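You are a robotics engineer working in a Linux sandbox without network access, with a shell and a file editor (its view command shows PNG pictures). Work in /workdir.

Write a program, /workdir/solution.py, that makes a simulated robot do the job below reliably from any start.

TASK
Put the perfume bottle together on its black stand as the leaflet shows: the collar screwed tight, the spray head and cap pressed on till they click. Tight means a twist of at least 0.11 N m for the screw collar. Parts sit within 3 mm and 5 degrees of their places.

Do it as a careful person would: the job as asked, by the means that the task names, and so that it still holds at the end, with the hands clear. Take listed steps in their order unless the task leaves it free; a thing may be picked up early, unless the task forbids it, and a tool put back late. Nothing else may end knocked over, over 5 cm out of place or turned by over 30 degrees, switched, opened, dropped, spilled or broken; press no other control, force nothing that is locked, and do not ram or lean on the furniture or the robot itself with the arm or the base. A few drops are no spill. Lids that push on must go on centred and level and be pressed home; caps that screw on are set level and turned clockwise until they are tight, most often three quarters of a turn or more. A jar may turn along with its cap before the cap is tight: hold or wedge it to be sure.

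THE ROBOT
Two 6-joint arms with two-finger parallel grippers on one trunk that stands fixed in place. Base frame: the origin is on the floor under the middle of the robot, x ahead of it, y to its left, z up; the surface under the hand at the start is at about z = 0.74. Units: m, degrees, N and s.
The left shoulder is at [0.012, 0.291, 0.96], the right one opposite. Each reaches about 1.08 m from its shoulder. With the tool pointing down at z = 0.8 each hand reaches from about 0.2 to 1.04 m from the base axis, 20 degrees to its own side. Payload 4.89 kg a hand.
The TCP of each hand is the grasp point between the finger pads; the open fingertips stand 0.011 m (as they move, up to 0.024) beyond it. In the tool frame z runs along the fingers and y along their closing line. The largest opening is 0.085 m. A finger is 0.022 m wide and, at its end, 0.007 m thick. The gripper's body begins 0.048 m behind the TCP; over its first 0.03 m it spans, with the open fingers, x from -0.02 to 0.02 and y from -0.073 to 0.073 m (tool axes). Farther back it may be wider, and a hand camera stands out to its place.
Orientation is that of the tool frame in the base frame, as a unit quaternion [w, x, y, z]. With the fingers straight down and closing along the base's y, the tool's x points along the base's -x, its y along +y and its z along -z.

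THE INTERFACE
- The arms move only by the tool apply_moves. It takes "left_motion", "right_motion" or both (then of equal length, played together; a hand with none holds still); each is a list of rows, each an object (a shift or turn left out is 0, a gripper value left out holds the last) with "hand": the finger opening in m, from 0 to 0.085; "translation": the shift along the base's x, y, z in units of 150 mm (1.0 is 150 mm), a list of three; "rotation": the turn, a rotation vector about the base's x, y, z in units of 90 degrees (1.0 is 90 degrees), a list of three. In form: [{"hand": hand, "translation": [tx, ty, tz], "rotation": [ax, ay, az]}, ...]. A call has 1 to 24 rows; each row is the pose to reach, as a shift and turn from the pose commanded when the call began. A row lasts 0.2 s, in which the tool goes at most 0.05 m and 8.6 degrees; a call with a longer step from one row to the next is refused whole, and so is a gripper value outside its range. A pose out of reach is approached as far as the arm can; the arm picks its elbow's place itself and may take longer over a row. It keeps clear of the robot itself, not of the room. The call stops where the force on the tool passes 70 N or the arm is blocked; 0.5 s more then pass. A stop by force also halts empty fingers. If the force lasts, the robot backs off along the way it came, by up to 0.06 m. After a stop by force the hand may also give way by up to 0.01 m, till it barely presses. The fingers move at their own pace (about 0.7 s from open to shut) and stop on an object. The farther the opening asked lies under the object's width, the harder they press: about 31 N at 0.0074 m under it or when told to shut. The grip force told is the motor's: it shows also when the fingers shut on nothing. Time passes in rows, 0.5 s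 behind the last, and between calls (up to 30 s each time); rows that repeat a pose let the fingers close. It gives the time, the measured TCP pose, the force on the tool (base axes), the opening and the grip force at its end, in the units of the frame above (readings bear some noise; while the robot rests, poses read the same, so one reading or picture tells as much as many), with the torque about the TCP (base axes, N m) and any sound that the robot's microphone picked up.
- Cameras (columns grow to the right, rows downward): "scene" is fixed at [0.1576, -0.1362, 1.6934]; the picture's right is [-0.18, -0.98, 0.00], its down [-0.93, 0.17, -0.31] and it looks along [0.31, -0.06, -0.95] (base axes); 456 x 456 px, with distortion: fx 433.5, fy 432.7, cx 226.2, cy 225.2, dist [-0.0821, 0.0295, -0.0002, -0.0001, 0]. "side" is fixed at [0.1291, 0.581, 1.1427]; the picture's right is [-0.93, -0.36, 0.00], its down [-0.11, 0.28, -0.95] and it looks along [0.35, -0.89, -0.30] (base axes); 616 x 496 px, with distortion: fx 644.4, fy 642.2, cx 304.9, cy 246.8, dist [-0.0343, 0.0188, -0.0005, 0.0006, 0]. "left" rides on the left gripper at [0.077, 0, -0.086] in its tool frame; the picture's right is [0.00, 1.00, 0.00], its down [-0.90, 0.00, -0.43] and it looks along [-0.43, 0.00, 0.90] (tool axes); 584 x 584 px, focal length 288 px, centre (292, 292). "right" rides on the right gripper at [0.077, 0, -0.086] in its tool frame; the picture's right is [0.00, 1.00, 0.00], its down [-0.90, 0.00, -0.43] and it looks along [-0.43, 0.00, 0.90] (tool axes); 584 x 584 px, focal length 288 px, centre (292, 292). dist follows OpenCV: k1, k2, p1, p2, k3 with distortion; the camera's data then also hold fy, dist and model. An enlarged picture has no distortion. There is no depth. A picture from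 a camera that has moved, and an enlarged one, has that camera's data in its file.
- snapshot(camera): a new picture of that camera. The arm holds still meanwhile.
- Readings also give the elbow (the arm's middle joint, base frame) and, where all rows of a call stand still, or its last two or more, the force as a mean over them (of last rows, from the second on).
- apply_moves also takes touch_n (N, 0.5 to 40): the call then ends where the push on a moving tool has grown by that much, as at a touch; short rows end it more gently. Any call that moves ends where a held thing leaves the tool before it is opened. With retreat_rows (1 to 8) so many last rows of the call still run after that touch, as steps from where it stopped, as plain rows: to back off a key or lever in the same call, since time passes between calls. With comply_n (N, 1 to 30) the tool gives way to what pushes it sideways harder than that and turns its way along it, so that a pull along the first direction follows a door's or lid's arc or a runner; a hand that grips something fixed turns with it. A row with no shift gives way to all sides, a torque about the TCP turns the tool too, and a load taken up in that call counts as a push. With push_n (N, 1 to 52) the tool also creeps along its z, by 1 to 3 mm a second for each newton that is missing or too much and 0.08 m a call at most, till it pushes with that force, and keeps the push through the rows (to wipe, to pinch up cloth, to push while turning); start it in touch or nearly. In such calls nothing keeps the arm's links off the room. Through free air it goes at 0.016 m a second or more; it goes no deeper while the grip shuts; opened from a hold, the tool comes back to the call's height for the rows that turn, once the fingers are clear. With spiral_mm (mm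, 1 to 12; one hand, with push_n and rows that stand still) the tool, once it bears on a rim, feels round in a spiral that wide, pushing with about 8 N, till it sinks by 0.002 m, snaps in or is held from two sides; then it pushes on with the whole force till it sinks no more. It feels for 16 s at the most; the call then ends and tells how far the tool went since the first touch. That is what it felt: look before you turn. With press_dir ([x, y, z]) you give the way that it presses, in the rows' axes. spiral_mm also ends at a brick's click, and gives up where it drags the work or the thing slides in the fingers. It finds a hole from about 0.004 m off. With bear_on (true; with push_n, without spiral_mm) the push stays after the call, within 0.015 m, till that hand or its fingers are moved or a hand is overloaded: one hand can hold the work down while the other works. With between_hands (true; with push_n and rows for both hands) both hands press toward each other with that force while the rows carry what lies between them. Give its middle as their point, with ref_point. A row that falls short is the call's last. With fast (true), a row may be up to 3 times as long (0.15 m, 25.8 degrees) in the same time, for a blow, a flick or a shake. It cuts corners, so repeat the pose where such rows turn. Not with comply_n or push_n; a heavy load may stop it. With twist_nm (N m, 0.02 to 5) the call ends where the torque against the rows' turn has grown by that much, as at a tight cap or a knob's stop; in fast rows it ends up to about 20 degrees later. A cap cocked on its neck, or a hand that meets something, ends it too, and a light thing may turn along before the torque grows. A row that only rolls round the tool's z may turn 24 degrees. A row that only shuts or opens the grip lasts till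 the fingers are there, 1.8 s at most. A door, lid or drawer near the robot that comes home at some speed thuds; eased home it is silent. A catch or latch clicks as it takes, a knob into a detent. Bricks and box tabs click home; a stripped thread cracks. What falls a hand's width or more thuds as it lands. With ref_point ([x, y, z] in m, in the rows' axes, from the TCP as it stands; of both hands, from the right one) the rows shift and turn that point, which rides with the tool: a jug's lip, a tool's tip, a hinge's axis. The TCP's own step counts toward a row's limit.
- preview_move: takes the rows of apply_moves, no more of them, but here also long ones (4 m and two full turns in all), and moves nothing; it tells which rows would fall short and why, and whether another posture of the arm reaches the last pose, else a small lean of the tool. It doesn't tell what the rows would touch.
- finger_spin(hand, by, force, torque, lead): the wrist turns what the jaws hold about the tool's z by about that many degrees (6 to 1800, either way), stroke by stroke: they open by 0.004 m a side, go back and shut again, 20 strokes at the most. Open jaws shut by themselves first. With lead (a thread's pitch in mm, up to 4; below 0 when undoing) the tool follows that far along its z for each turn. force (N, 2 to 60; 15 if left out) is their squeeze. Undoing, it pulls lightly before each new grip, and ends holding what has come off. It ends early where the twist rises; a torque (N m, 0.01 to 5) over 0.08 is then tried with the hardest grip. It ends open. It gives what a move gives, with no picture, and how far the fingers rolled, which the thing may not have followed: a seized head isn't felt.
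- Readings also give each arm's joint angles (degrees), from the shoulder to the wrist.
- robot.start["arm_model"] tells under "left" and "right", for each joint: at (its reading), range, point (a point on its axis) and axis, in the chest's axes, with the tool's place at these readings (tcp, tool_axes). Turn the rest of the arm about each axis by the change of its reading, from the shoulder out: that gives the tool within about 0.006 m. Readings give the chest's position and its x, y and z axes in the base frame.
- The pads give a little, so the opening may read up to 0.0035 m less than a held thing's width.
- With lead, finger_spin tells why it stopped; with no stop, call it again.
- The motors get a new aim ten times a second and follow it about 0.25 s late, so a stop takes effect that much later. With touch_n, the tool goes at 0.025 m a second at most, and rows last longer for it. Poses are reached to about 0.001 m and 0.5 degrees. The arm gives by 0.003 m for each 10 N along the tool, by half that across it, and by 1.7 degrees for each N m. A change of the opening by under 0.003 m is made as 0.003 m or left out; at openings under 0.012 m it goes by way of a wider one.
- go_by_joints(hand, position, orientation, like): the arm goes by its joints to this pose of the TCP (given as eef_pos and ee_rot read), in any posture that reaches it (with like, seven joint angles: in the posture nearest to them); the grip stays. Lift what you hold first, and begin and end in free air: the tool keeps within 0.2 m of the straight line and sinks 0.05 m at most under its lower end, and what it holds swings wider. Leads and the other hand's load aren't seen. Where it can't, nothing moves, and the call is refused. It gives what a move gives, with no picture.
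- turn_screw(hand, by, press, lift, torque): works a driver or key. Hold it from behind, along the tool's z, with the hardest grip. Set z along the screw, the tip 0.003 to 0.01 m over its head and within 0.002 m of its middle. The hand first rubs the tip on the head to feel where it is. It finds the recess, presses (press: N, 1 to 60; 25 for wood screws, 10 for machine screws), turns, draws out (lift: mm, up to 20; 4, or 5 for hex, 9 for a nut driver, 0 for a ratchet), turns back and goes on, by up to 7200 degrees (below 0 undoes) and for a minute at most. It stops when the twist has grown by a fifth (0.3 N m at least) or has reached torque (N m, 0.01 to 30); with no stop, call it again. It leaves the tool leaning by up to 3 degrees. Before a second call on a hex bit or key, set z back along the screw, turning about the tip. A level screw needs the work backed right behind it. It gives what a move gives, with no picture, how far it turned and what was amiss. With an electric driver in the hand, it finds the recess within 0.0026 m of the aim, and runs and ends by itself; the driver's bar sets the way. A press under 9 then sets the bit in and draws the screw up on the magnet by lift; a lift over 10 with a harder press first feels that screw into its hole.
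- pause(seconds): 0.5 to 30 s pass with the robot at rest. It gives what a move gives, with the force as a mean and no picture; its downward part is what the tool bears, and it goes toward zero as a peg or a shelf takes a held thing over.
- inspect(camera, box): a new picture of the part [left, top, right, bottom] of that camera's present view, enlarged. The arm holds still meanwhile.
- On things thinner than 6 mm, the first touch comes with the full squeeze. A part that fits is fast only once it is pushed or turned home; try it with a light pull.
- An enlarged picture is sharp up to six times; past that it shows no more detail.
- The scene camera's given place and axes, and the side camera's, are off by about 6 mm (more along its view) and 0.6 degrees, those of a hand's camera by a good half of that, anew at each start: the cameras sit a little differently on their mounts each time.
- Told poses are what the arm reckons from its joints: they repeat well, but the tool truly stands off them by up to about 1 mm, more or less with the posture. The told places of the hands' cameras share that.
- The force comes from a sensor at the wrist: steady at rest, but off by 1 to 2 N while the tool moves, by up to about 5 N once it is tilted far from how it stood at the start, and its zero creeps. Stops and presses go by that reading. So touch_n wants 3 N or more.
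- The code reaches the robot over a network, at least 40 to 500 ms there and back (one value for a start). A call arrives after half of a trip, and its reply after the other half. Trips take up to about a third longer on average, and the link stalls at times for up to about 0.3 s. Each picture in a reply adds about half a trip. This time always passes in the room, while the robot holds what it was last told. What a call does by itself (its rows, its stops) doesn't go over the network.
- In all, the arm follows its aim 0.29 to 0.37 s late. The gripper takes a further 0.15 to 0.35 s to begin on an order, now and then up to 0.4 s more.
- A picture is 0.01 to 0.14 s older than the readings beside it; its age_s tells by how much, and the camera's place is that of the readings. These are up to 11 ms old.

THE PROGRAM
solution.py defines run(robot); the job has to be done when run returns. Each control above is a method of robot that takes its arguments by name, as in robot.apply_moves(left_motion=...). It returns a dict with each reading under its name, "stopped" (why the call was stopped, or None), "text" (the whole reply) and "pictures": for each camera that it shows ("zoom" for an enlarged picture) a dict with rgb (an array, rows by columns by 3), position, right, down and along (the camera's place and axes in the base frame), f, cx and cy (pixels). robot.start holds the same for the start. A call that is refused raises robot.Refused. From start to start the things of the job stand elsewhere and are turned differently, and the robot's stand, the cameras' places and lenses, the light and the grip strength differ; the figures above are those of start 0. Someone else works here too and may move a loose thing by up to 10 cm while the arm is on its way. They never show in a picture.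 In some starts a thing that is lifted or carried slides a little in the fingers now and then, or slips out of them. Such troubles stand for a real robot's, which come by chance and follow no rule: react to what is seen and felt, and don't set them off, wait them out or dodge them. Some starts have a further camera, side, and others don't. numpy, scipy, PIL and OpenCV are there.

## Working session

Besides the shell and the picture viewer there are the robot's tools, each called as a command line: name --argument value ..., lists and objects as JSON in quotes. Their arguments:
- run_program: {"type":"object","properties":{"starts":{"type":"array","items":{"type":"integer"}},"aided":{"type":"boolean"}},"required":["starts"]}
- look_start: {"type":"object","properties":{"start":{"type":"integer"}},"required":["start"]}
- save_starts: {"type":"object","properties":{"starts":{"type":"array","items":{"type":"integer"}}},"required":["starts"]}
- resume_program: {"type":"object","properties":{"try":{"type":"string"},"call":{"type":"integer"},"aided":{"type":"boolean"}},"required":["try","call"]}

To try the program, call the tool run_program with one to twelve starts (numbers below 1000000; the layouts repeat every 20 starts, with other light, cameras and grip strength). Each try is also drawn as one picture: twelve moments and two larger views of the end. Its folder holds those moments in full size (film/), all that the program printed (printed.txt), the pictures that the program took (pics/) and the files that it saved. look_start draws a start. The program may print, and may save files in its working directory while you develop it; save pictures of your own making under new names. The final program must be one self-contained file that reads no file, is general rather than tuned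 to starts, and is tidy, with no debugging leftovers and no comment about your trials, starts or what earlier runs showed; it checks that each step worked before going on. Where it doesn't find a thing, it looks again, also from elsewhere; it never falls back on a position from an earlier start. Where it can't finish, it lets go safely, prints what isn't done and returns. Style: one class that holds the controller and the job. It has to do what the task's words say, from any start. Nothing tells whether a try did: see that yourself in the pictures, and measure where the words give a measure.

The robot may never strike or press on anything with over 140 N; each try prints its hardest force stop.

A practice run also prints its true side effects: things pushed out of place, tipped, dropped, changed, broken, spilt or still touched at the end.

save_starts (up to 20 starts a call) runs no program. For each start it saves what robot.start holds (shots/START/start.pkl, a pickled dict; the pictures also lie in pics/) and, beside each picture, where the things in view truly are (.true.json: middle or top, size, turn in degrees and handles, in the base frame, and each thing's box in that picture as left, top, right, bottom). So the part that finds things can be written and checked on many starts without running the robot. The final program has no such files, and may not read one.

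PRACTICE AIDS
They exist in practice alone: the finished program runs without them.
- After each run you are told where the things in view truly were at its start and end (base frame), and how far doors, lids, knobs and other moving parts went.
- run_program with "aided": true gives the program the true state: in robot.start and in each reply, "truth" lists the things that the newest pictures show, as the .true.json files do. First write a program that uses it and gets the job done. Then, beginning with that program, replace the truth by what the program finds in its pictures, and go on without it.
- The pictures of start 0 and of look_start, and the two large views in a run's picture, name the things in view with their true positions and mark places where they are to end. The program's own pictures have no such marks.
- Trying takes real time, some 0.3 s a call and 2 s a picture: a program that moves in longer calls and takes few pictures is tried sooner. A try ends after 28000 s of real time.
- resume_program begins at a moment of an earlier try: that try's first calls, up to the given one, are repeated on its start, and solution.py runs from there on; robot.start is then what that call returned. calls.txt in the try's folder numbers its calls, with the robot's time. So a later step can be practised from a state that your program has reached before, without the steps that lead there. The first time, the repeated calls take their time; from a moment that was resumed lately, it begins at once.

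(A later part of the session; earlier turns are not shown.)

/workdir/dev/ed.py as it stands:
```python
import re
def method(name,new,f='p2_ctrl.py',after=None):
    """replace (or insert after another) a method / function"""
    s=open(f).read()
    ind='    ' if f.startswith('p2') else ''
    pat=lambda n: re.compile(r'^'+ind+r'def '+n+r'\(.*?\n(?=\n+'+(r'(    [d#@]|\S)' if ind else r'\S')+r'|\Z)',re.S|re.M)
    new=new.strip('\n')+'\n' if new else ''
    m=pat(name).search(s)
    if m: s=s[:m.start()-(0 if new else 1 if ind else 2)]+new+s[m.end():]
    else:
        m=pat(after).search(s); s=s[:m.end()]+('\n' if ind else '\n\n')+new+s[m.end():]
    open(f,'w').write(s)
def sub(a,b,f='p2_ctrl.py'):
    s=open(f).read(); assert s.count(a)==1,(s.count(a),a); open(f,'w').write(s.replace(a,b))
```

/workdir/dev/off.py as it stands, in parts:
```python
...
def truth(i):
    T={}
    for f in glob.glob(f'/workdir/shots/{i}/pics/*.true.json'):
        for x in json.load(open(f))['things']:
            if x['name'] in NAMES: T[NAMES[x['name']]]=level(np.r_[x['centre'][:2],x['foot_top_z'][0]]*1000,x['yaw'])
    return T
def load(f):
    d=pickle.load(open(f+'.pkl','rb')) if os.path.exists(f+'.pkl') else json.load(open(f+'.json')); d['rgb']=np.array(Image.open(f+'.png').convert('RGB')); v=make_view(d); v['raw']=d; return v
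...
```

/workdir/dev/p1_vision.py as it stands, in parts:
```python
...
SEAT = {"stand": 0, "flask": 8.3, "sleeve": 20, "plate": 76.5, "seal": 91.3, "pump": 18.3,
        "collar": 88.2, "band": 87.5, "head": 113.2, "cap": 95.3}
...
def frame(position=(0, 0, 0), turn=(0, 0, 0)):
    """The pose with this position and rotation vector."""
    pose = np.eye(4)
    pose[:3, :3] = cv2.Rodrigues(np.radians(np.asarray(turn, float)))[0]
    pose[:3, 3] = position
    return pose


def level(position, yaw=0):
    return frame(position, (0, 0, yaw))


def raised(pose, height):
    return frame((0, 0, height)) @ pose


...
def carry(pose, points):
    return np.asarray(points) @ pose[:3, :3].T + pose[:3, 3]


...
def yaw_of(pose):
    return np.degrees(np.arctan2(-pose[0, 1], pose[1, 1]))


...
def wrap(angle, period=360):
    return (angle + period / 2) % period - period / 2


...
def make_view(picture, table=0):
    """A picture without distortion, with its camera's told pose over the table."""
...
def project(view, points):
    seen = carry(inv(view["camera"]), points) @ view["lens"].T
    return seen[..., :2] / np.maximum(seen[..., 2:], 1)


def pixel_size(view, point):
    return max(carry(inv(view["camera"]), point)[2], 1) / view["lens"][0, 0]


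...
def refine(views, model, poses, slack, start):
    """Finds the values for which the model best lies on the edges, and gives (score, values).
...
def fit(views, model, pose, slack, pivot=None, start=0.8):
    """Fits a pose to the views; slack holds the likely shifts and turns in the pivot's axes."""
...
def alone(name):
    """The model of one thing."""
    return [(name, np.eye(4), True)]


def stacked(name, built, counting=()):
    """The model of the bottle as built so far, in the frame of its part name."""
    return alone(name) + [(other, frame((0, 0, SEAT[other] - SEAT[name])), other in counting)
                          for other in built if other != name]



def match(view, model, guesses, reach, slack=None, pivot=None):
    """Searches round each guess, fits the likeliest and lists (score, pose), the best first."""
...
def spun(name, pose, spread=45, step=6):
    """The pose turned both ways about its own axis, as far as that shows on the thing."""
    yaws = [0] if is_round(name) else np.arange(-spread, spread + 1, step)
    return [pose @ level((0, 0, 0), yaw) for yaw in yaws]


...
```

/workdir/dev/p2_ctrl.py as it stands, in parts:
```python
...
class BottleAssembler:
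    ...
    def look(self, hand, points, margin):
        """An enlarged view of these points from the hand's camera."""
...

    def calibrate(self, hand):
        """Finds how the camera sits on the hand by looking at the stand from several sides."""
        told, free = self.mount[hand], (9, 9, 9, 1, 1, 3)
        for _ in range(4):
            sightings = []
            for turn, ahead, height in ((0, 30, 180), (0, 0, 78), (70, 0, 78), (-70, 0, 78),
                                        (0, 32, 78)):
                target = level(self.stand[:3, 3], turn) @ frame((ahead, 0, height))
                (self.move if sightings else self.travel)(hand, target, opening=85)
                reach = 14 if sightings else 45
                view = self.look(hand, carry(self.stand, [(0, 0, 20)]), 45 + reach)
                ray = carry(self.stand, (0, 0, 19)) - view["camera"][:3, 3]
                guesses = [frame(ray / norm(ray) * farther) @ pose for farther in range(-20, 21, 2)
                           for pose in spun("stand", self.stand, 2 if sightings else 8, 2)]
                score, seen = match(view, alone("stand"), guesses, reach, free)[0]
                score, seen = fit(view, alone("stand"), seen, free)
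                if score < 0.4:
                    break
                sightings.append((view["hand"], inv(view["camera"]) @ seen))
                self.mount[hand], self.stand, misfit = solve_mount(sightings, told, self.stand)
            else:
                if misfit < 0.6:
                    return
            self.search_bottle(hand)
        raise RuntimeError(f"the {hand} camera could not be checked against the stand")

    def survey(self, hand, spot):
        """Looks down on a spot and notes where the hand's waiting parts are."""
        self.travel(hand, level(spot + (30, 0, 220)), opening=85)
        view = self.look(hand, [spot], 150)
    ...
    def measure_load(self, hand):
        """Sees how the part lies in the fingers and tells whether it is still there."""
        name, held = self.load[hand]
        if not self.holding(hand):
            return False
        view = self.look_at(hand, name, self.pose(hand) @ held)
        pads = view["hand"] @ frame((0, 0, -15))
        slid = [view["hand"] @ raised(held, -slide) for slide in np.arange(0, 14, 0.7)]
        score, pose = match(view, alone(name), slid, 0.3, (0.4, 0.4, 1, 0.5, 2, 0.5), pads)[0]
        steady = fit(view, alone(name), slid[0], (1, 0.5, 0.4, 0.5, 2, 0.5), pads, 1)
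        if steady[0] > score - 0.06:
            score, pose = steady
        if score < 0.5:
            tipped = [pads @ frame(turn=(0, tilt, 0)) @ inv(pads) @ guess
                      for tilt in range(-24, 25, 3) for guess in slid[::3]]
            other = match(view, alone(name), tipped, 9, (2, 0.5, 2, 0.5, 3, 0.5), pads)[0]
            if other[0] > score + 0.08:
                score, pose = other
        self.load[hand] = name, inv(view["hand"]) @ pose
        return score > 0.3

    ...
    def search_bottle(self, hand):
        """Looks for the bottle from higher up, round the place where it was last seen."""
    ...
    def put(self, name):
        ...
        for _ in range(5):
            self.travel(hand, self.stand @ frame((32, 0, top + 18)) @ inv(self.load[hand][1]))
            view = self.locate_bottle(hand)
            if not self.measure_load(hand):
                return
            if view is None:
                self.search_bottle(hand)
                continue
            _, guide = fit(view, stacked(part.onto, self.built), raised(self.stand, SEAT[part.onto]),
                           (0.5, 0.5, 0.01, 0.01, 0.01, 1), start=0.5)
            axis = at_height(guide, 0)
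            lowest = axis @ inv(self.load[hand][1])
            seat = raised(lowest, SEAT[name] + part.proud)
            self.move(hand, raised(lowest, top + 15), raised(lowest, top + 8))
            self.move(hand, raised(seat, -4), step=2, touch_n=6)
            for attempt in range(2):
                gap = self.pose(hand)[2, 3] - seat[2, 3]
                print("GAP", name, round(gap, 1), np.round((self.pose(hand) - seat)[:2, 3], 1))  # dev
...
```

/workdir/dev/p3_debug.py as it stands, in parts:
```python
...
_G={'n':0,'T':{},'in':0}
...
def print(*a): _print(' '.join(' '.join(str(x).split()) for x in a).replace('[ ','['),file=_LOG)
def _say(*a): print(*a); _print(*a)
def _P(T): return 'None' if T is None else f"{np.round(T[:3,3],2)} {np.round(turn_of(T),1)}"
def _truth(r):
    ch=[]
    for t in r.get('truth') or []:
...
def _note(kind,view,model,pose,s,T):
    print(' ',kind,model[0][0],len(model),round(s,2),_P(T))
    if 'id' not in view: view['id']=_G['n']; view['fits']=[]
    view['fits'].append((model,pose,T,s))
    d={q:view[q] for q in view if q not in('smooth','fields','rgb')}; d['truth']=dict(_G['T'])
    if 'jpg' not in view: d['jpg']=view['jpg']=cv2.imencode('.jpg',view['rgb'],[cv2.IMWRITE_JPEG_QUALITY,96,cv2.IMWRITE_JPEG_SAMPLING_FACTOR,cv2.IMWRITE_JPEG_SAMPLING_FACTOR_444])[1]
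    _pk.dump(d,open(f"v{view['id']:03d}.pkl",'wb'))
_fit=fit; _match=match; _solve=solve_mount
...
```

```bash
cd /workdir/dev && cat p3_debug.py && echo ------- && cat t11.py && echo ------- && cat t12.py && echo ------ && cat show.py && echo ----- && cat off.py; ls /workdir /workdir/dev
```

```text
# ---- development only ----
import pickle as _pk, traceback as _tb
np.set_printoptions(suppress=True, linewidth=200)
_N={'perfume stand':'stand','glass flask':'flask','lacquer sleeve':'sleeve','square shoulder plate':'plate','neck seal':'seal','pump with its dip tube':'pump','neck band':'band','screw collar':'collar','spray head':'head','round perfume cap':'cap','bottle tray':'tray_l','trim tray':'tray_r','perfume leaflet':'leaflet'}
_G={'n':0,'T':{},'in':0}
_LOG=open('log.txt','w',buffering=1); _print=print
def print(*a): _print(' '.join(' '.join(str(x).split()) for x in a).replace('[ ','['),file=_LOG)
def _say(*a): print(*a); _print(*a)
def _P(T): return 'None' if T is None else f"{np.round(T[:3,3],2)} {np.round(turn_of(T),1)}"
def _truth(r):
    ch=[]
    for t in r.get('truth') or []:
        n=_N.get(t['name'])
        if n:
            v=(round(t['centre'][0]*1000),round(t['centre'][1]*1000),round(t['foot_top_z'][0]*1000-740),round(t['foot_top_z'][1]*1000-740),round(t['yaw']),round(t['tilt']))
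            o=_G.setdefault('S',{}).get(n)
            if o is None or abs(np.array(o)-v).max()>1 or (n==_G.get('part') and o!=v): ch.append(f'{n}{v}'.replace(' ','')); _G['S'][n]=v
            _G['T'][n]=v
    if ch: print('TRUE',*ch)
_call=BottleAssembler.call
def _dcall(self,control,**a):
    r=_call(self,control,**a); _G['n']+=1
    h=a.get('hand') or a.get('camera') or ('left' if 'left_motion' in a else 'right')
    if control in('inspect','snapshot'):
        print(f"#{_G['n']} {control} {h}", r['text'].partition('heard:')[2][:30])
    else:
        if h not in HANDS: h='right'
        p=self.pose(h); o=' '.join(f'{k}={v}' for k,v in a.items() if not k.endswith('motion') and k!='hand')
        extra=[l for l in r['text'].split('\n') if l and not l.startswith(('left_','right_','chest','t:','left joints','right joints','truth'))]
        extra=' | '.join(extra).replace("the force on the tool changed by as much as was asked; the commanded pose now lies on the row's line, as far along as the tool got",'TOUCH')
        print(f"#{_G['n']} {control[:2]} {h[0]} n{len(a.get(h+'_motion',[]))} t{r['t']}",np.round(p[:3,3],1),np.round(turn_of(p),1),'F',r[h+'_force'],'Mz',r[h+'_moment'][2],'o',round(r[h+'_opening']*1000,1),round(r[h+'_gripper_force']),o,extra[:320])
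    _truth(r)
    return r
BottleAssembler.call=_dcall
def _note(kind,view,model,pose,s,T):
    print(' ',kind,model[0][0],len(model),round(s,2),_P(T))
    if 'id' not in view: view['id']=_G['n']; view['fits']=[]
    view['fits'].append((model,pose,T,s))
    d={q:view[q] for q in view if q not in('smooth','fields','rgb')}; d['truth']=dict(_G['T'])
    if 'jpg' not in view: d['jpg']=view['jpg']=cv2.imencode('.jpg',view['rgb'],[cv2.IMWRITE_JPEG_QUALITY,96,cv2.IMWRITE_JPEG_SAMPLING_FACTOR,cv2.IMWRITE_JPEG_SAMPLING_FACTOR_444])[1]
    _pk.dump(d,open(f"v{view['id']:03d}.pkl",'wb'))
_fit=fit; _match=match; _solve=solve_mount
def fit(view,model,pose,*a,**k):
    s,T=_fit(view,model,pose,*a,**k)
    if not _G['in']: _note('fit',view,model,pose,s,T)
    return s,T
def match(view,model,guesses,*a,**k):
    _G['in']+=1; r=_match(view,model,guesses,*a,**k); _G['in']-=1
    _note('match',view,model,guesses[0],*r[0]); return r
def solve_mount(s,told,stand):
    r=_solve(s,told,stand); print('MOUNT',len(s),_P(inv(told)@r[0]),round(r[2],2)); return r
def _wrap(name):
    f=getattr(BottleAssembler,name,None)
    if f is None: return
    def g(self,*a,**k):
        if name=='add': _G['part']=a[0]
        r=f(self,*a,**k)
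        w=a[0] if a and isinstance(a[0],str) else ''
        x=''
        if name=='measure_load' and self.load[w]: x=self.load[w][0]+' '+_P(self.load[w][1])
        if name=='check' and r is not None: x=f"rise {r[2,3]-SEAT[w]:.1f} off {np.round((r-self.stand)[:2,3],1)}"
        if name in('check','find'): x+=f" true {_G['T'].get(w)}"
        print('>>',name,w,_P(r) if isinstance(r,np.ndarray) else r,x); return r
    setattr(BottleAssembler,name,g)
for _m in 'add find pick put check measure_load screw press tighten set_upright'.split(): _wrap(_m)
_run=run
def run(robot):
    _truth(robot.start)
    try: _run(robot)
    except Exception: print(_tb.format_exc()); _print(_tb.format_exc()[-400:])
    _print('calls',_G['n'])
-------
from show import *
np.set_printoptions(suppress=True,precision=2,linewidth=200)
def solve(views, told, stand):
    def poses(x):
        mount, place = told @ frame(x[:3], x[3:6]), stand @ level((x[6], x[7], 0), x[8])
        return [v["camera"] @ inv(v["hand"] @ mount) @ place for v in views]
    corners = np.array(list(itertools.product((-25, 25), (-25, 25), [19])))
    slack=np.array((4,4,6,.5,.5,.5,30,30,10))
    def misfit(x):
        e=[(project(v,carry(p,corners))-project(v,carry(v['seen'],corners))).ravel()*pixel_size(v,p[:3,3]) for v,p in zip(views,poses(x))]
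        return np.concatenate(e+[x/slack*.3])
    x0=least_squares(misfit,np.zeros(9),loss='soft_l1',f_scale=.3).x
    s,dx=refine(views,alone('stand'),lambda d:poses(x0+d),(1,1,1,.2,.2,.2,1,1,.5),1)
    return x0,x0+dx,s
for s in (0,3,5,6,7,8,9,10,11,12):
    fs=sorted(glob.glob(f'/workdir/runs/015_start{s}/v*.pkl'))[1:]
    V=[loadv(f) for f in fs[:5]]
    if V[4]['hand'][2,3]>100 or V[1]['hand'][2,3]>100: continue
    for v in V: v['seen']=v['fits'][-1][2]
    told=inv(V[0]['hand'])@V[0]['camera']; T=V[0]['seen']
    a,b,sc=solve(V,told,level(T[:3,3]*(1,1,0),yaw_of(T)))
    print(s,a[:6],b[:6]-a[:6],round(sc,2))
    # check on close views of right-hand parts: free depth
    for x in (a,b):
      out=[]
      for f in fs:
        v=pickle.load(open(f,'rb')); m,_,T,_=v['fits'][-1]
        if v.get('load') and m[0][0] in('plate','cap','band','collar') and len(m)==1 and T[2,3]<15:
            v=loadv(f); c=v['hand']@told@frame(x[:3],x[3:6]); T=c@inv(v['camera'])@T; v['camera']=c
            sc,T=fit([v],m,T,(3,3,3,.1,.5,.5)); out.append((m[0][0],np.array([(inv(v['hand'])@T)[1,3],T[2,3]])))
      print('   ',*[f'{n}{o}' for n,o in out])
-------
from off import *
np.set_printoptions(suppress=True,precision=1,linewidth=200)
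ims=[]
for i in range(20):
    st=pickle.load(open(f'/workdir/shots/{i}/start.pkl','rb')); T=truth(i); v=make_view(st['pictures']['scene'],740)
    c=T['stand'][:3,3]*(1,1,0)
    G=[level(c+(200,0,132),yaw)@frame(turn=(-125,0,0)) for yaw in range(-130,-49,2)]
    s,P=match(v,alone('leaflet'),G,200,(9,9,5,1,1,5))[0]
    print(i,round(s,2),(P-T['leaflet'])[:2,3],P[2,3].round(),round(tilt_of(P)),round(np.degrees(np.arctan2(P[1,0],P[0,0]))-yaw_of(T['leaflet'])))
    ims.append(draw(v,alone('leaflet'),P))
sheet(ims[:6],3,456)
print([(j['at'],j['range']) for j in st['arm_model']['right']['joints']] if 'joints' in st['arm_model']['right'] else st['arm_model']['right'])
------
"""show.py RUNDIR cols size [ids...]: overlays of the last fit of each saved view"""
from off import *
def loadv(f):
    v=pickle.load(open(f,'rb')); v['rgb']=cv2.imdecode(v['jpg'],1); v['smooth']=cv2.GaussianBlur(np.float32(v['rgb']),(0,0),0.8); v['fields']={}; return v
if __name__=='__main__':
    d='/workdir/runs/'+sys.argv[1].replace('_','_start'); ids=sys.argv[4:]
    fs=sorted(glob.glob(d+'/v*.pkl'))
    if len(ids)==1 and '-' in ids[0]:
        a,b=map(int,ids[0].split('-')); fs=[f for f in fs if a<=int(os.path.basename(f)[1:-4])<=b]
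    elif ids: fs=[f'{d}/v{int(i):03d}.pkl' for i in ids]
    ims=[]
    for f in fs:
        v=loadv(f); m,_,T,s,*_=v['fits'][-1]; im=draw(v,m,T) if not os.environ.get('RAW') else v['rgb']
        cv2.putText(im,f"{v['id']} {m[0][0]} {s:.2f}",(5,30),0,1,(0,255,255),2); ims.append(im)
    sheet(ims,int(sys.argv[2]),int(sys.argv[3]))
-----
import sys,os,pickle,json,glob,time
sys.path.insert(0,'/workdir/dev')
from p1_vision import *
from PIL import Image
NAMES={'perfume stand':'stand','glass flask':'flask','lacquer sleeve':'sleeve','square shoulder plate':'plate','neck seal':'seal','pump with its dip tube':'pump','neck band':'band','screw collar':'collar','spray head':'head','round perfume cap':'cap','bottle tray':'tray_l','trim tray':'tray_r','perfume leaflet':'leaflet'}
def truth(i):
    T={}
    for f in glob.glob(f'/workdir/shots/{i}/pics/*.true.json'):
        for x in json.load(open(f))['things']:
            if x['name'] in NAMES: T[NAMES[x['name']]]=level(np.r_[x['centre'][:2],x['foot_top_z'][0]]*1000,x['yaw'])
    return T
def load(f):
    d=pickle.load(open(f+'.pkl','rb')) if os.path.exists(f+'.pkl') else json.load(open(f+'.json')); d['rgb']=np.array(Image.open(f+'.png').convert('RGB')); v=make_view(d); v['raw']=d; return v
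def draw(v,model,T,im=None):
    P,D=outline(v,model,T); im=v['rgb'].copy() if im is None else im
    if len(P)==0: return im
    uv,n=in_picture(v,T,P,D); W=max(1.5,.2/pixel_size(v,carry(T,P.mean(0)))); o,w=nearest_edges(v,uv,n,W)
    for p,a,b in zip(np.clip(uv,-99,999),o,w): cv2.circle(im,tuple(np.round(p*8).astype(int).tolist()),7,(0,255,0) if b>0 and abs(a)<W*.8 else (0,80,255),-1,cv2.LINE_AA,3)
    return im
def sheet(ims,cols,size,out='/tmp/a.png'):
    ims=[cv2.resize(i,(size,size),interpolation=cv2.INTER_AREA) for i in ims]
    while len(ims)%cols: ims.append(ims[0]*0)
    Image.fromarray(np.vstack([np.hstack(ims[i:i+cols]) for i in range(0,len(ims),cols)])).save(out)
/workdir:
__pycache__
dev
pics
runs
shots
solution.py
start0

/workdir/dev:
base0.py
cal0_left.pkl
cal0_right.pkl
e1.py
e2.py
e3.py
e4.py
ed.py
geo.py
geo2.py
lg
mk
mont.py
off.py
p1_vision.py
p2_ctrl.py
p2_old.py
p3_debug.py
show.py
sm
t1.py
t10.py
t11.py
t12.py
t13.py
t2.py
t3.py
t4.py
t5.py
t6.py
t7.py
t8.py
t9.py
vis0.py
x1.py
x2.py
```

```bash
cd /workdir/dev; echo -----; cat t13.py; echo ----; cat t10.py; ls /workdir/runs | tail -15; ./sm 015
```

```text
-----
from off import *
np.set_printoptions(suppress=True,precision=1,linewidth=200)
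ims=[]
for i in range(20):
    st=pickle.load(open(f'/workdir/shots/{i}/start.pkl','rb')); T=truth(i); v=make_view(st['pictures']['scene'],740)
    c=T['stand'][:3,3]*(1,1,0)
    G=[level(c+(200,0,132),yaw)@frame(turn=(-125,0,0)) for yaw in range(-130,-49,2)]
    s,P=match(v,alone('leaflet'),G,200,(9,9,3,1,4,5))[0]
    print(i,round(s,2),(P-T['leaflet'])[:2,3],P[2,3].round(),round(tilt_of(P)),round(np.degrees(np.arctan2(P[1,0],P[0,0]))-yaw_of(T['leaflet'])))
    ims.append(draw(v,alone('leaflet'),P))
sheet(ims[:6],3,456)
----
from off import *
exec(open('p1_vision.py').read()+open('p2_ctrl.py').read())
for i in range(20):
    R=SimpleNamespace(start=pickle.load(open(f'/workdir/shots/{i}/start.pkl','rb')))
    b=BottleAssembler(R); t=time.time(); b.survey_table(); T=truth(i)
    print(i,round(time.time()-t,1),[(np.round((p-T[n])[:2,3]).tolist(),round(wrap(yaw_of(p)-yaw_of(T[n]),90))) for p,n in((b.trays['left'],'tray_l'),(b.trays['right'],'tray_r'),(b.stand,'stand'))])
013_start6
014_start0
014_start1
014_start2
014_start4
015_start0
015_start10
015_start11
015_start12
015_start3
015_start5
015_start6
015_start7
015_start8
015_start9
015_start0 308 cal0.32 cal0.38 turn1063 tq[0.15, 0.17, 0.18] slid:head(x-0.4 z0.3 r2.4)#255 head-click cap-click
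015_start3 251 cal0.26 cal0.27 gap:collar7.1#151 turn1051 tq[0.17, 0.18, 0.2] pick:band:False#211 pick:band:False#219 pick:band:False#227 pick:band:False#235 pick:band:False#243 pick:band:False#251 (f"the {name} could not be set in place") RuntimeError: the band could not be set in place
015_start5 288 cal0.22 cal0.26 turn1060 tq[0.18, 0.21, 0.23] gap:head-1.5#243 head-click cap-click
015_start6 289 cal0.37 cal0.31 gap:collar7.2#151 turn1058 tq[0.18, 0.2, 0.21] head-click cap-click
015_start7 292 cal0.31 cal0.29 slid:plate(x0.2 z-3.6 r-0.7)#82 gap:pump-1.2#129 turn1055 tq[0.18, 0.19, 0.23] gap:head-1.1#246 head-click cap-click
015_start8 331 cal1.22 cal1.14 cal1.2 cal0.46 cal0.5 gap:flask8.8#79 gap:collar7.6#191 turn1053 tq[0.21, 0.21, 0.24] gap:band17.5#259 head-click gap:cap9.0#315 cap-click
015_start9 304 cal0.4 cal0.39 turn1059 tq[0.2, 0.2, 0.21] head-click cap-click
015_start10 295 cal0.44 cal0.43 slid:flask(x-0.0 z-1.9 r0.2)#38 gap:plate3.7#84 gap:plate3.5#85 gap:pump-1.1#131 gap:collar9.6#153 turn1055 tq[0.18, 0.19, 0.19] head-click cap-click
015_start11 288 cal0.17 cal0.2 turn1069 tq[0.19, 0.19, 0.22] head-click cap-click
015_start12 161 cal0.34 cal0.34 THUD#86 [#86 stopped in row 5 (right hand): the held thing left the tool; the commanded pose is now the] measure_load:right:False#88 NOCHECK:plate#98 slid:plate(x0.8 z-4.8 r-0.9)#115 gap:plate11.7#122 gap:plate11.3#123 gap:plate11.4#131 gap:plate11.3#132 gap:plate11.6#140 gap:plate11.1#141 gap:plate11.6#149 gap:plate11.4#150 gap:plate11.3#158 gap:plate10.8#159 ut raise RuntimeError(f"the {name} does not go on") RuntimeError: the plate does not go on
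```

```bash
cd /workdir/dev && grep -n ">> add" /workdir/runs/015_start8/log.txt; awk '/>> add pump/{f=1} f' /workdir/runs/015_start8/log.txt | awk '/>> put/{f=1} f' | head -110 | cut -c1-190
```

```text
197:>> add flask None 
248:>> add sleeve None 
304:>> add plate None 
357:>> add seal None 
412:>> add pump None 
561:>> add collar None 
614:>> add band None 
687:>> add head None 
756:>> add cap None 
>> put collar None 
#193 ap r n1 t319.1 [613.4 -0.4 121. ] [0.1 -0.3 30.4] F [0.0, 0.3, 0.6] Mz -0.01 o 34.0 0  
TRUE collar(613,-1,94,113,-61,0)
#194 ap r n3 t320.4 [613.7 -0.3 163.5] [0.1 -0.2 30.4] F [0.0, 0.3, -0.3] Mz -0.02 o 34.0 0  
#195 ap r n3 t322.4 [585.7 -15.9 149.5] [-0.1 0.2 29.9] F [-0.2, 0.5, 0.4] Mz -0.01 o 85.3 0  
#196 inspect right 
 match stand 6 0.43 [613.18 -1.3 0. ] [-0. -0. 36.3]
 match stand 7 0.48 [612.73 -1.7 -0. ] [0. -0. 36.3]
 match collar 7 0.77 [612.17 -1.75 94.37] [-0.1 -0. 36.3]
>> check collar [612.17 -1.75 94.37] [-0.1 -0. 36.3] rise 6.2 off [-0.6 -0.1] true (613, -1, 94, 113, -61, 0)
#197 ap r n8 t326.4 [612.1 -1.9 148.6] [-0.1 -0.1 75. ] F [0.2, 0.1, 0.2] Mz 0.0 o 34.3 0  
#198 ap r n5 t328.1 [611.8 -2. 124.2] [-0.1 -0.1 75. ] F [0.1, 0.3, 0.5] Mz -0.01 o 34.3 0  
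#199 ap r n1 t329.4 [611.9 -2. 124.1] [0.2 0.2 75. ] F [0.0, 0.3, 0.3] Mz 0.0 o 24.1 42  
TRUE collar(612,0,94,113,-61,1)
#200 ap r n23 t334.8 [613.1 0. 123. ] [0.4 -0.3 -84.7] F [-0.1, 2.5, 11.7] Mz 0.01 o 24.1 43 push_n=11 twist_nm=0.08 
TRUE collar(613,-1,93,112,140,0)
#201 ap r n1 t336.5 [613.1 0. 123.2] [0.4 -0.3 -84.7] F [-0.1, 0.5, 0.5] Mz -0.02 o 33.3 0  
#202 ap r n23 t341.8 [611.9 -1.7 121.3] [0.1 0.2 75.2] F [0.0, -0.1, 0.2] Mz -0.02 o 33.3 0  
#203 ap r n1 t343.1 [612. -1.8 122.6] [0.1 0.2 75.2] F [0.3, 0.2, 0.3] Mz -0.02 o 24.8 42  
TRUE collar(612,-1,93,113,140,1)
#204 ap r n23 t349.2 [613.4 -0.4 121. ] [0.4 0.1 -84.9] F [-1.1, 1.6, 12.4] Mz 0.0 o 24.8 43 push_n=11 twist_nm=0.08 
TRUE collar(613,-2,92,111,-20,0)
#205 ap r n1 t351.0 [613.4 -0.3 121.1] [0.3 0. -84.9] F [-0.1, 0.2, 0.6] Mz -0.02 o 34.0 0  
TRUE collar(613,-1,92,111,-20,0)
#206 ap r n23 t356.3 [612.4 -1.3 121. ] [0.4 0. 75. ] F [0.1, 0.1, -0.1] Mz -0.03 o 34.0 0  
#207 ap r n1 t357.6 [612.4 -1.3 121.1] [0.4 0. 74.9] F [0.1, 0.5, 0.1] Mz -0.02 o 24.8 43  
TRUE seal(612,-1,91,102,-53,1) collar(612,-1,92,111,-20,1)
#208 ap r n23 t364.1 [612.7 -0.7 119.9] [0.4 -0.3 -84.9] F [0.7, 1.6, 10.4] Mz 0.0 o 24.8 43 push_n=11 twist_nm=0.08 
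TRUE collar(613,-2,91,110,-180,0)
#209 ap r n1 t365.8 [612.8 -0.7 120. ] [0.1 -0.1 -85. ] F [0.1, 0.0, 0.6] Mz -0.01 o 33.7 0  
TRUE collar(613,-1,91,110,-180,0)
#210 ap r n23 t371.2 [612.5 -1.9 120. ] [0.1 -0.1 74.8] F [-0.1, 0.2, 0.0] Mz -0.01 o 34.0 0  
#211 ap r n1 t372.5 [612.5 -1.8 120. ] [0.1 -0.1 74.8] F [0.0, 0.4, 0.1] Mz -0.01 o 24.1 43  
TRUE collar(612,-1,91,111,180,0)
#212 ap r n23 t377.8 [612.8 -1.3 119. ] [0.4 0. -84.7] F [1.4, 2.3, 9.7] Mz 0.0 o 24.1 42 push_n=11 twist_nm=0.08 
TRUE collar(613,-2,90,110,21,0)
#213 ap r n1 t379.3 [612.7 -1.3 119.1] [0.4 0. -84.7] F [-0.1, 0.5, 0.0] Mz -0.02 o 33.3 0  
TRUE collar(613,-1,90,109,21,0)
#214 ap r n23 t384.6 [612.2 -1.9 119.2] [0. 0.2 75. ] F [0.2, 0.3, 0.0] Mz -0.03 o 33.3 0  
#215 ap r n1 t385.9 [612.3 -1.9 119.3] [0. 0.1 75. ] F [0.5, 0.3, 0.5] Mz -0.02 o 24.8 43  
TRUE collar(613,-1,90,110,21,0)
#216 ap r n23 t391.7 [612.8 -0.8 118.1] [0.4 0. -84.9] F [0.2, 1.7, 10.3] Mz 0.0 o 24.8 43 push_n=11 twist_nm=0.08 
TRUE flask(613,-1,8,97,-54,0) collar(613,-2,89,109,-139,0)
#217 ap r n1 t393.4 [612.9 -0.8 118.2] [0.3 0. -84.9] F [-0.1, 0.3, -0.1] Mz -0.03 o 33.7 0  
TRUE collar(613,-1,89,109,-139,0)
#218 ap r n23 t398.7 [612.6 -1.4 118.3] [0. -0.1 75.2] F [-0.3, 0.4, 0.1] Mz -0.02 o 33.7 0  
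#219 ap r n1 t400.0 [612.6 -1.4 118.3] [0.1 0. 75.2] F [0.4, 0.5, 0.1] Mz -0.03 o 24.8 42  
#220 ap r n23 t405.7 [612.8 -1. 117.2] [0.3 -0.1 -84.8] F [0.2, 0.0, 12.3] Mz -0.01 o 24.8 43 push_n=11 twist_nm=0.08 
TRUE collar(613,-1,88,108,61,0)
#221 ap r n1 t407.5 [612.7 -1. 117.3] [0.3 -0.1 -84.8] F [-0.1, 0.0, 0.5] Mz -0.02 o 34.0 0  
#222 ap r n23 t412.8 [612. -1.7 117.3] [0.1 0.1 75. ] F [-0.2, 0.3, -0.1] Mz -0.03 o 34.0 0  
#223 ap r n1 t414.1 [612.1 -1.6 117.4] [0.1 0.1 74.9] F [0.2, 0.2, 0.2] Mz -0.04 o 24.1 43  
TRUE collar(612,-1,88,108,61,0)
#224 ap r n23 t418.4 [612.5 -1.1 116.9] [0.2 -0.1 -19.3] F [-0.2, 0.4, 1.3] Mz -0.09 o 24.1 43 push_n=11 twist_nm=0.08 stopped in row 14 (right hand): the torque grew by the amount asked; th
TRUE pump(613,-1,18,120,-56,0) collar(613,-1,88,107,-33,0)
#225 ap r n1 t419.8 [612.5 -1.1 116.9] [0.2 -0.1 -19.2] F [-0.2, 0.4, 0.2] Mz -0.03 o 33.3 0  
turned 1053.2978530593919
#226 ap r n12 t422.9 [612.5 -1.6 119.6] [0.2 -0.1 60. ] F [0.1, 0.1, 0.1] Mz -0.02 o 33.3 0  
#227 ap r n1 t424.4 [612.5 -1.6 119.7] [0.4 0. 59.9] F [0.3, 0.0, 0.3] Mz -0.03 o 24.8 43  
#228 ap r n3 t425.7 [612.7 -1.5 119.4] [0. -0.4 54.1] F [-2.5, -0.9, 12.5] Mz 0.01 o 24.8 42 push_n=12 
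TRUE collar(613,-1,88,107,-39,0)
torque 0.03
#229 ap r n3 t427.0 [612.8 -1.3 119.4] [0.1 -0.4 48.2] F [-2.3, -0.5, 12.3] Mz 0.02 o 24.8 42 push_n=12 
TRUE seal(613,-1,91,102,-55,0) pump(613,-1,18,120,-59,0) collar(613,-1,88,107,-45,0)
torque 0.04
#230 ap r n3 t428.3 [612.8 -1.3 119.4] [0. -0.4 42.6] F [-2.7, 1.1, 12.2] Mz 0.06 o 24.8 43 push_n=12 
TRUE collar(613,-1,88,107,-51,0)
torque 0.08
#231 ap r n3 t429.7 [612.8 -1.4 119.3] [0.1 -0.2 36.5] F [-2.6, 0.8, 12.8] Mz 0.1 o 24.8 43 push_n=12 
TRUE pump(613,-1,17,120,-61,0) collar(613,-1,88,107,-56,0)
torque 0.12
#232 ap r n3 t431.0 [612.9 -1.3 118.9] [0.1 -0.5 30.4] F [-1.9, 1.5, 10.3] Mz 0.13 o 24.8 43 push_n=12 
TRUE seal(613,-1,91,102,-57,0) collar(613,-1,88,107,-59,0)
torque 0.15
#233 ap r n3 t432.4 [612.8 -1.3 118.4] [0.2 -0.3 24.5] F [-1.6, 1.7, 11.7] Mz 0.12 o 24.8 43 push_n=12 
TRUE pump(613,-1,17,120,-63,0)
torque 0.14
#234 ap r n3 t433.7 [613. -1.4 117.9] [0.1 -0.2 18.3] F [-0.5, 1.8, 10.4] Mz 0.01 o 24.5 42 push_n=12 
torque 0.03
#235 ap r n3 t435.0 [613.1 -1.3 117.5] [0.2 -0.5 12.6] F [-1.9, 1.6, 12.3] Mz 0.15 o 24.5 43 push_n=12 
TRUE collar(613,-1,88,107,-61,0)
torque 0.17
#236 ap r n3 t436.3 [613.2 -1.5 117.4] [0.1 -0.5 6.7] F [0.7, 1.1, 11.9] Mz 0.19 o 24.5 44 push_n=12 
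TRUE stand(614,-1,0,20,-56,0) flask(613,-1,8,97,-57,0) sleeve(614,-1,20,80,-56,0) plate(613,-1,76,88,-56,0) seal(613,-2,91,102,-61,0) pump(613,-1,17,120,-67,0) collar(613,-1,88,107,-66,0)
torque 0.21
#237 ap r n3 t437.6 [613.2 -1.5 117. ] [0. -0.3 0.5] F [-0.1, -1.1, 12.6] Mz 0.17 o 24.5 43 push_n=12 
TRUE stand(613,-2,0,20,-59,0) flask(614,-2,8,97,-60,0) sleeve(614,-2,20,80,-59,0) plate(613,-2,76,87,-59,0) seal(613,-2,91,102,-64,0) pump(613,-2,17,119,-72,0) collar(614,-2,88,107,-71,0)
torque 0.19
#238 ap r n3 t438.9 [612.8 -1.3 116.9] [0.2 -0.5 -5.4] F [0.1, 1.9, 11.8] Mz 0.19 o 24.5 43 push_n=12 
TRUE stand(613,-1,0,20,-63,0) flask(613,-1,8,97,-64,0) sleeve(613,-1,20,80,-63,0) plate(613,-1,76,87,-62,0) seal(613,-2,91,102,-69,0) pump(613,-1,17,119,-76,0) collar(613,-1,88,107,-76,0)
torque 0.21
#239 ap r n3 t440.2 [613.4 -1.4 116.7] [0.2 -0.1 -11.4] F [0.3, -0.8, 12.3] Mz 0.22 o 24.8 44 push_n=12 
TRUE stand(614,-2,0,20,-66,0) flask(614,-2,8,97,-67,0) sleeve(614,-2,20,80,-66,0) plate(614,-2,76,87,-65,0) seal(614,-2,91,102,-73,0) pump(613,-1,17,119,-81,0) collar(614,-2,88,107,-80,0)
torque 0.24
#240 ap r n1 t441.7 [613.3 -1.5 116.7] [0.2 -0.1 -11.4] F [0.0, 0.3, 0.5] Mz -0.02 o 33.7 0  
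>> screw  None 
#241 ap r n3 t443.1 [613. -1.6 162.3] [0.3 -0.1 -11.4] F [0.0, 0.3, 0.1] Mz -0.03 o 33.7 0  
#242 ap r n9 t445.6 [588.6 -19.6 149.1] [0.1 -0.2 36.3] F [0.1, 0.6, 0.3] Mz -0.02 o 85.3 0  
#243 inspect right 
 match stand 6 0.32 [612.82 -2.59 -0. ] [-0. -0. 29.]
 match stand 7 0.35 [612.81 -2.6 -0. ] [-0. -0. 29.]
 match collar 7 0.76 [613.07 -2.71 88.88] [-0.1 -0. 29. ]
>> check collar [613.07 -2.71 88.88] [-0.1 -0. 29. ] rise 0.7 off [0.3 -0.1] true (614, -2, 88, 107, -80, 0)
>> add collar None 
#244 ap r n4 t448.8 [588.8 -19.1 218.6] [0.1 -0.2 36.3] F [0.0, 0.3, -0.1] Mz -0.04 o 85.3 0  
#245 ap r n7 t450.9 [612.1 -190.3 219. ] [0. -0.2 0.2] F [-0.4, 0.4, 0.2] Mz -0.02 o 85.3 0  
#246 inspect right 
 match band 1 0.75 [547.54 -248.2 4. ] [-0. -0. 0.]
 match head 1 0.7 [541.1 -198.7 4. ] [-0. -0. -0.]
 match cap 1 0.81 [626.2 -234.01 4. ] [0. -0. -0.]
```

```bash
cd /workdir/dev && cat > /tmp/e.py <<'EOF'
from ed import *
method('solve_mount','''
def solve_mount(views, sightings, told, stand):
    """The score, the camera's pose on the hand and the stand's pose that best explain the views.

    The sightings are the stand's poses as each view shows it by itself.
    """
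    corners = list(itertools.product((-25, 25), (-25, 25), [19]))

    def unpack(x):
        return told @ frame(x[:3], x[3:6]), stand @ level((x[6], x[7], 0), x[8])

    def poses(x):
        mount, place = unpack(x)
        return [view["camera"] @ inv(view["hand"] @ mount) @ place for view in views]

    def misfit(x):
        errors = [0.3 * x / (4, 4, 6, 0.5, 0.5, 0.5, 30, 30, 10)]
        for view, pose, seen in zip(views, poses(x), sightings):
            pixels = project(view, carry(pose, corners)) - project(view, carry(seen, corners))
            errors.append(pixels.ravel() * pixel_size(view, pose[:3, 3]))
        return np.concatenate(errors)

    rough = least_squares(misfit, np.zeros(9), loss="soft_l1", f_scale=0.3).x
    score, fine = refine(views, alone("stand"), lambda x: poses(rough + x),
                         (1, 1, 1, 0.2, 0.2, 0.2, 1, 1, 0.5), 1)
    return score, *unpack(rough + fine)
''','p1_vision.py')
sub('''                          for other in built if other != name]



def match''','''                          for other in built if other != name]


def match''','p1_vision.py')
method('calibrate','''
    def calibrate(self, hand):
        """Finds how the camera sits on the hand by looking at the stand from several sides."""
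        told, free = self.mount[hand], (9, 9, 9, 1, 1, 3)
        for _ in range(4):
            views, sightings = [], []
            for turn, *offset in ((0, 30, 0, 180), (0, 0, 0, 78), (70, 0, 0, 78), (-70, 0, 0, 78),
                                  (0, 32, 0, 78)):
                target = level(self.stand[:3, 3], turn) @ frame(offset)
                (self.move if views else self.travel)(hand, target, opening=85)
                reach, depth, spread = (14, 20 if len(views) < 3 else 6, 2) if views else (45, 20, 8)
                view = self.look(hand, carry(self.stand, [(0, 0, 20)]), 45 + reach)
                ray = carry(self.stand, (0, 0, 19)) - view["camera"][:3, 3]
                guesses = [frame(ray / norm(ray) * farther) @ pose
                           for farther in range(-depth, depth + 1, 2)
                           for pose in spun("stand", self.stand, spread, 2)]
                _, seen = match(view, alone("stand"), guesses, reach, free)[0]
                views.append(view)
                sightings.append(fit([view], alone("stand"), seen, free)[1])
                score, mount, stand = solve_mount(views, sightings, told, self.stand)
                if score < 0.45:
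                    break
                self.mount[hand], self.stand = mount, stand
            else:
                return
            self.mount[hand] = told
            self.search_bottle(hand)
        raise RuntimeError(f"the {hand} camera could not be checked against the stand")
''')
sub('steady = fit(view, alone','steady = fit([view], alone')
sub('''            _, guide = fit(view, stacked(part.onto, self.built), raised(self.stand, SEAT[part.onto]),
                           (0.5, 0.5, 0.01, 0.01, 0.01, 1), start=0.5)''','''            _, guide = fit([view], stacked(part.onto, self.built),
                           raised(self.stand, SEAT[part.onto]), (0.5, 0.5, 0.01, 0.01, 0.01, 1),
                           start=0.5)''')
sub('''def fit(view,model,pose,*a,**k):
    s,T=_fit(view,model,pose,*a,**k)
    if not _G['in']: _note('fit',view,model,pose,s,T)''','''def fit(views,model,pose,*a,**k):
    s,T=_fit(views,model,pose,*a,**k)
    if not _G['in']:
        for view in views: _note('fit',view,model,pose,s,T,view is views[0])''','p3_debug.py')
sub('''def _note(kind,view,model,pose,s,T):
    print(''','''def _note(kind,view,model,pose,s,T,say=True):
    if say: print(''','p3_debug.py')
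sub('''def solve_mount(s,told,stand):
    r=_solve(s,told,stand); print('MOUNT',len(s),_P(inv(told)@r[0]),round(r[2],2)); return r''','''def solve_mount(v,s,told,stand):
    r=_solve(v,s,told,stand); each=[round(_fit([dict(w,camera=w['hand']@r[1])],alone('stand'),r[2],[.01]*6)[0],2) for w in v]
    print('MOUNT',len(s),_P(inv(told)@r[1]),*each,'|',round(r[0],2)); return r''','p3_debug.py')
EOF
python /tmp/e.py 2>&1 || PYTHONPATH=. python /tmp/e.py
cat > t14.py <<'EOF'
from off import *
np.set_printoptions(suppress=True,precision=1,linewidth=200)
HANDS = {"left": 1, "right": -1}
for i in sys.argv[1:]:
    st=pickle.load(open(f'/workdir/shots/{i}/start.pkl','rb')); T=truth(i); view=make_view(st['pictures']['scene'],740); out=[]; trays={}
    for hand, side in HANDS.items():
        guesses = [level((x, side * y - 40, 0), yaw) for x in (400, 720) for y in (170, 490) for yaw in range(-180, 0, 4)]
        r=match(view, alone("tray"), guesses, 165); s,trays[hand]=r[0]; t=T['tray_'+hand[0]]
        out.append(f'{s:.2f} {(trays[hand]-t)[:2,3].round()} {wrap(yaw_of(trays[hand])-yaw_of(t),180):.0f} at{t[:2,3].round()} |')
    middle = sum(tray[:3, 3] for tray in trays.values()) / 2
    guesses = [level(middle + (x, y, 0), yaw) for x in (-50, 50) for y in (-50, 50) for yaw in range(-45, 45, 5)]
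    s,P=match(view, alone("stand"), guesses, 52)[0]
    print(i,*out,f"{s:.2f} {(P-T['stand'])[:2,3].round()} {wrap(yaw_of(P)-yaw_of(T['stand']),90):.0f} off{(P[:3,3]-middle)[:2].round()}")
EOF
python t14.py $(seq 0 9) > /tmp/o1 & python t14.py $(seq 10 19) > /tmp/o2; wait; cat /tmp/o1 /tmp/o2
```

```text
Traceback (most recent call last):
  File "/tmp/e.py", line 1, in <module>
    from ed import *
ModuleNotFoundError: No module named 'ed'
0 0.71 [-16.   5.] -2 at[516.  57.] | 0.71 [-16.  12.] 0 at[ 461. -358.] | 0.85 [-11.   8.] -1 off[17. 32.]
1 0.72 [-11.  -3.] 2 at[566.  66.] | 0.73 [-8. -1.] 0 at[ 524. -325.] | 0.86 [-7. -3.] 0 off[-15. -19.]
2 0.75 [6. 6.] -2 at[593. 223.] | 0.77 [12.  9.] 0 at[ 604. -169.] | 0.85 [12.  8.] 1 off[-17. -35.]
3 0.68 [5. 8.] 0 at[460. 133.] | 0.72 [8. 4.] 0 at[ 491. -281.] | 0.74 [7. 7.] 0 off[26. -1.]
4 0.75 [-12.   8.] 2 at[574. 187.] | 0.72 [-13.   8.] 0 at[ 552. -247.] | 0.85 [-12.   9.] -1 off[ 23. -52.]
5 0.72 [-0. -5.] -2 at[589. 261.] | 0.63 [ 0. -5.] 1 at[ 624. -149.] | 0.84 [-1. -4.] -3 off[ 4. 14.]
6 0.75 [-4. -9.] -1 at[466. 250.] | 0.70 [-1. -4.] 0 at[ 519. -141.] | 0.86 [-2. -6.] 0 off[44.  2.]
7 0.66 [-5.  2.] 0 at[524. 253.] | 0.71 [-3. -1.] 1 at[ 529. -154.] | 0.83 [-5.  1.] -2 off[-15. -24.]
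8 0.68 [-5. -7.] -0 at[546. 257.] | 0.72 [-8. -3.] 1 at[ 581. -190.] | 0.83 [-7. -3.] -6 off[ 47. -32.]
9 0.74 [-3.  2.] -1 at[522. 207.] | 0.69 [-6.  1.] -0 at[ 496. -196.] | 0.83 [-4.  2.] -1 off[36. 43.]
10 0.75 [  0. -11.] 1 at[554. 131.] | 0.71 [  1. -11.] 1 at[ 553. -266.] | 0.87 [  2. -11.] -0 off[ 34. -15.]
11 0.74 [-3.  2.] -0 at[474. 255.] | 0.77 [ 3. -0.] 0 at[ 474. -145.] | 0.87 [4. 5.] -4 off[-6. -8.]
12 0.73 [-8.  8.] -0 at[436. 230.] | 0.75 [-11.   8.] 0 at[ 423. -185.] | 0.87 [-10.   5.] -1 off[ 55. -21.]
13 0.73 [20. -1.] 2 at[569. 179.] | 0.69 [23. -3.] 2 at[ 508. -186.] | 0.82 [20. -3.] -0 off[-22. -16.]
14 0.66 [17. -7.] -1 at[652. 226.] | 0.68 [10. -7.] -2 at[ 601. -193.] | 0.85 [15. -5.] -2 off[-15.  19.]
15 0.69 [-2.  9.] -0 at[539. 164.] | 0.73 [-2. 12.] -3 at[ 573. -233.] | 0.87 [ 2. 12.] 2 off[33.  8.]
16 0.74 [-6. -2.] -1 at[511. 242.] | 0.73 [-10.  -6.] 0 at[ 519. -183.] | 0.86 [-8.  0.] -5 off[-32.  22.]
17 0.75 [-7. -8.] 0 at[571. 257.] | 0.77 [ -8. -11.] -0 at[ 612. -156.] | 0.85 [-7. -6.] -5 off[ 20. -34.]
18 0.73 [15.  6.] -2 at[439. 233.] | 0.69 [18. -5.] 1 at[ 426. -184.] | 0.85 [19.  3.] 3 off[-23.  43.]
19 0.73 [ 8. -0.] -0 at[712. 252.] | 0.72 [ 6. -7.] -0 at[ 679. -136.] | 0.77 [ 5. -2.] 0 off[ 23. -31.]
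```

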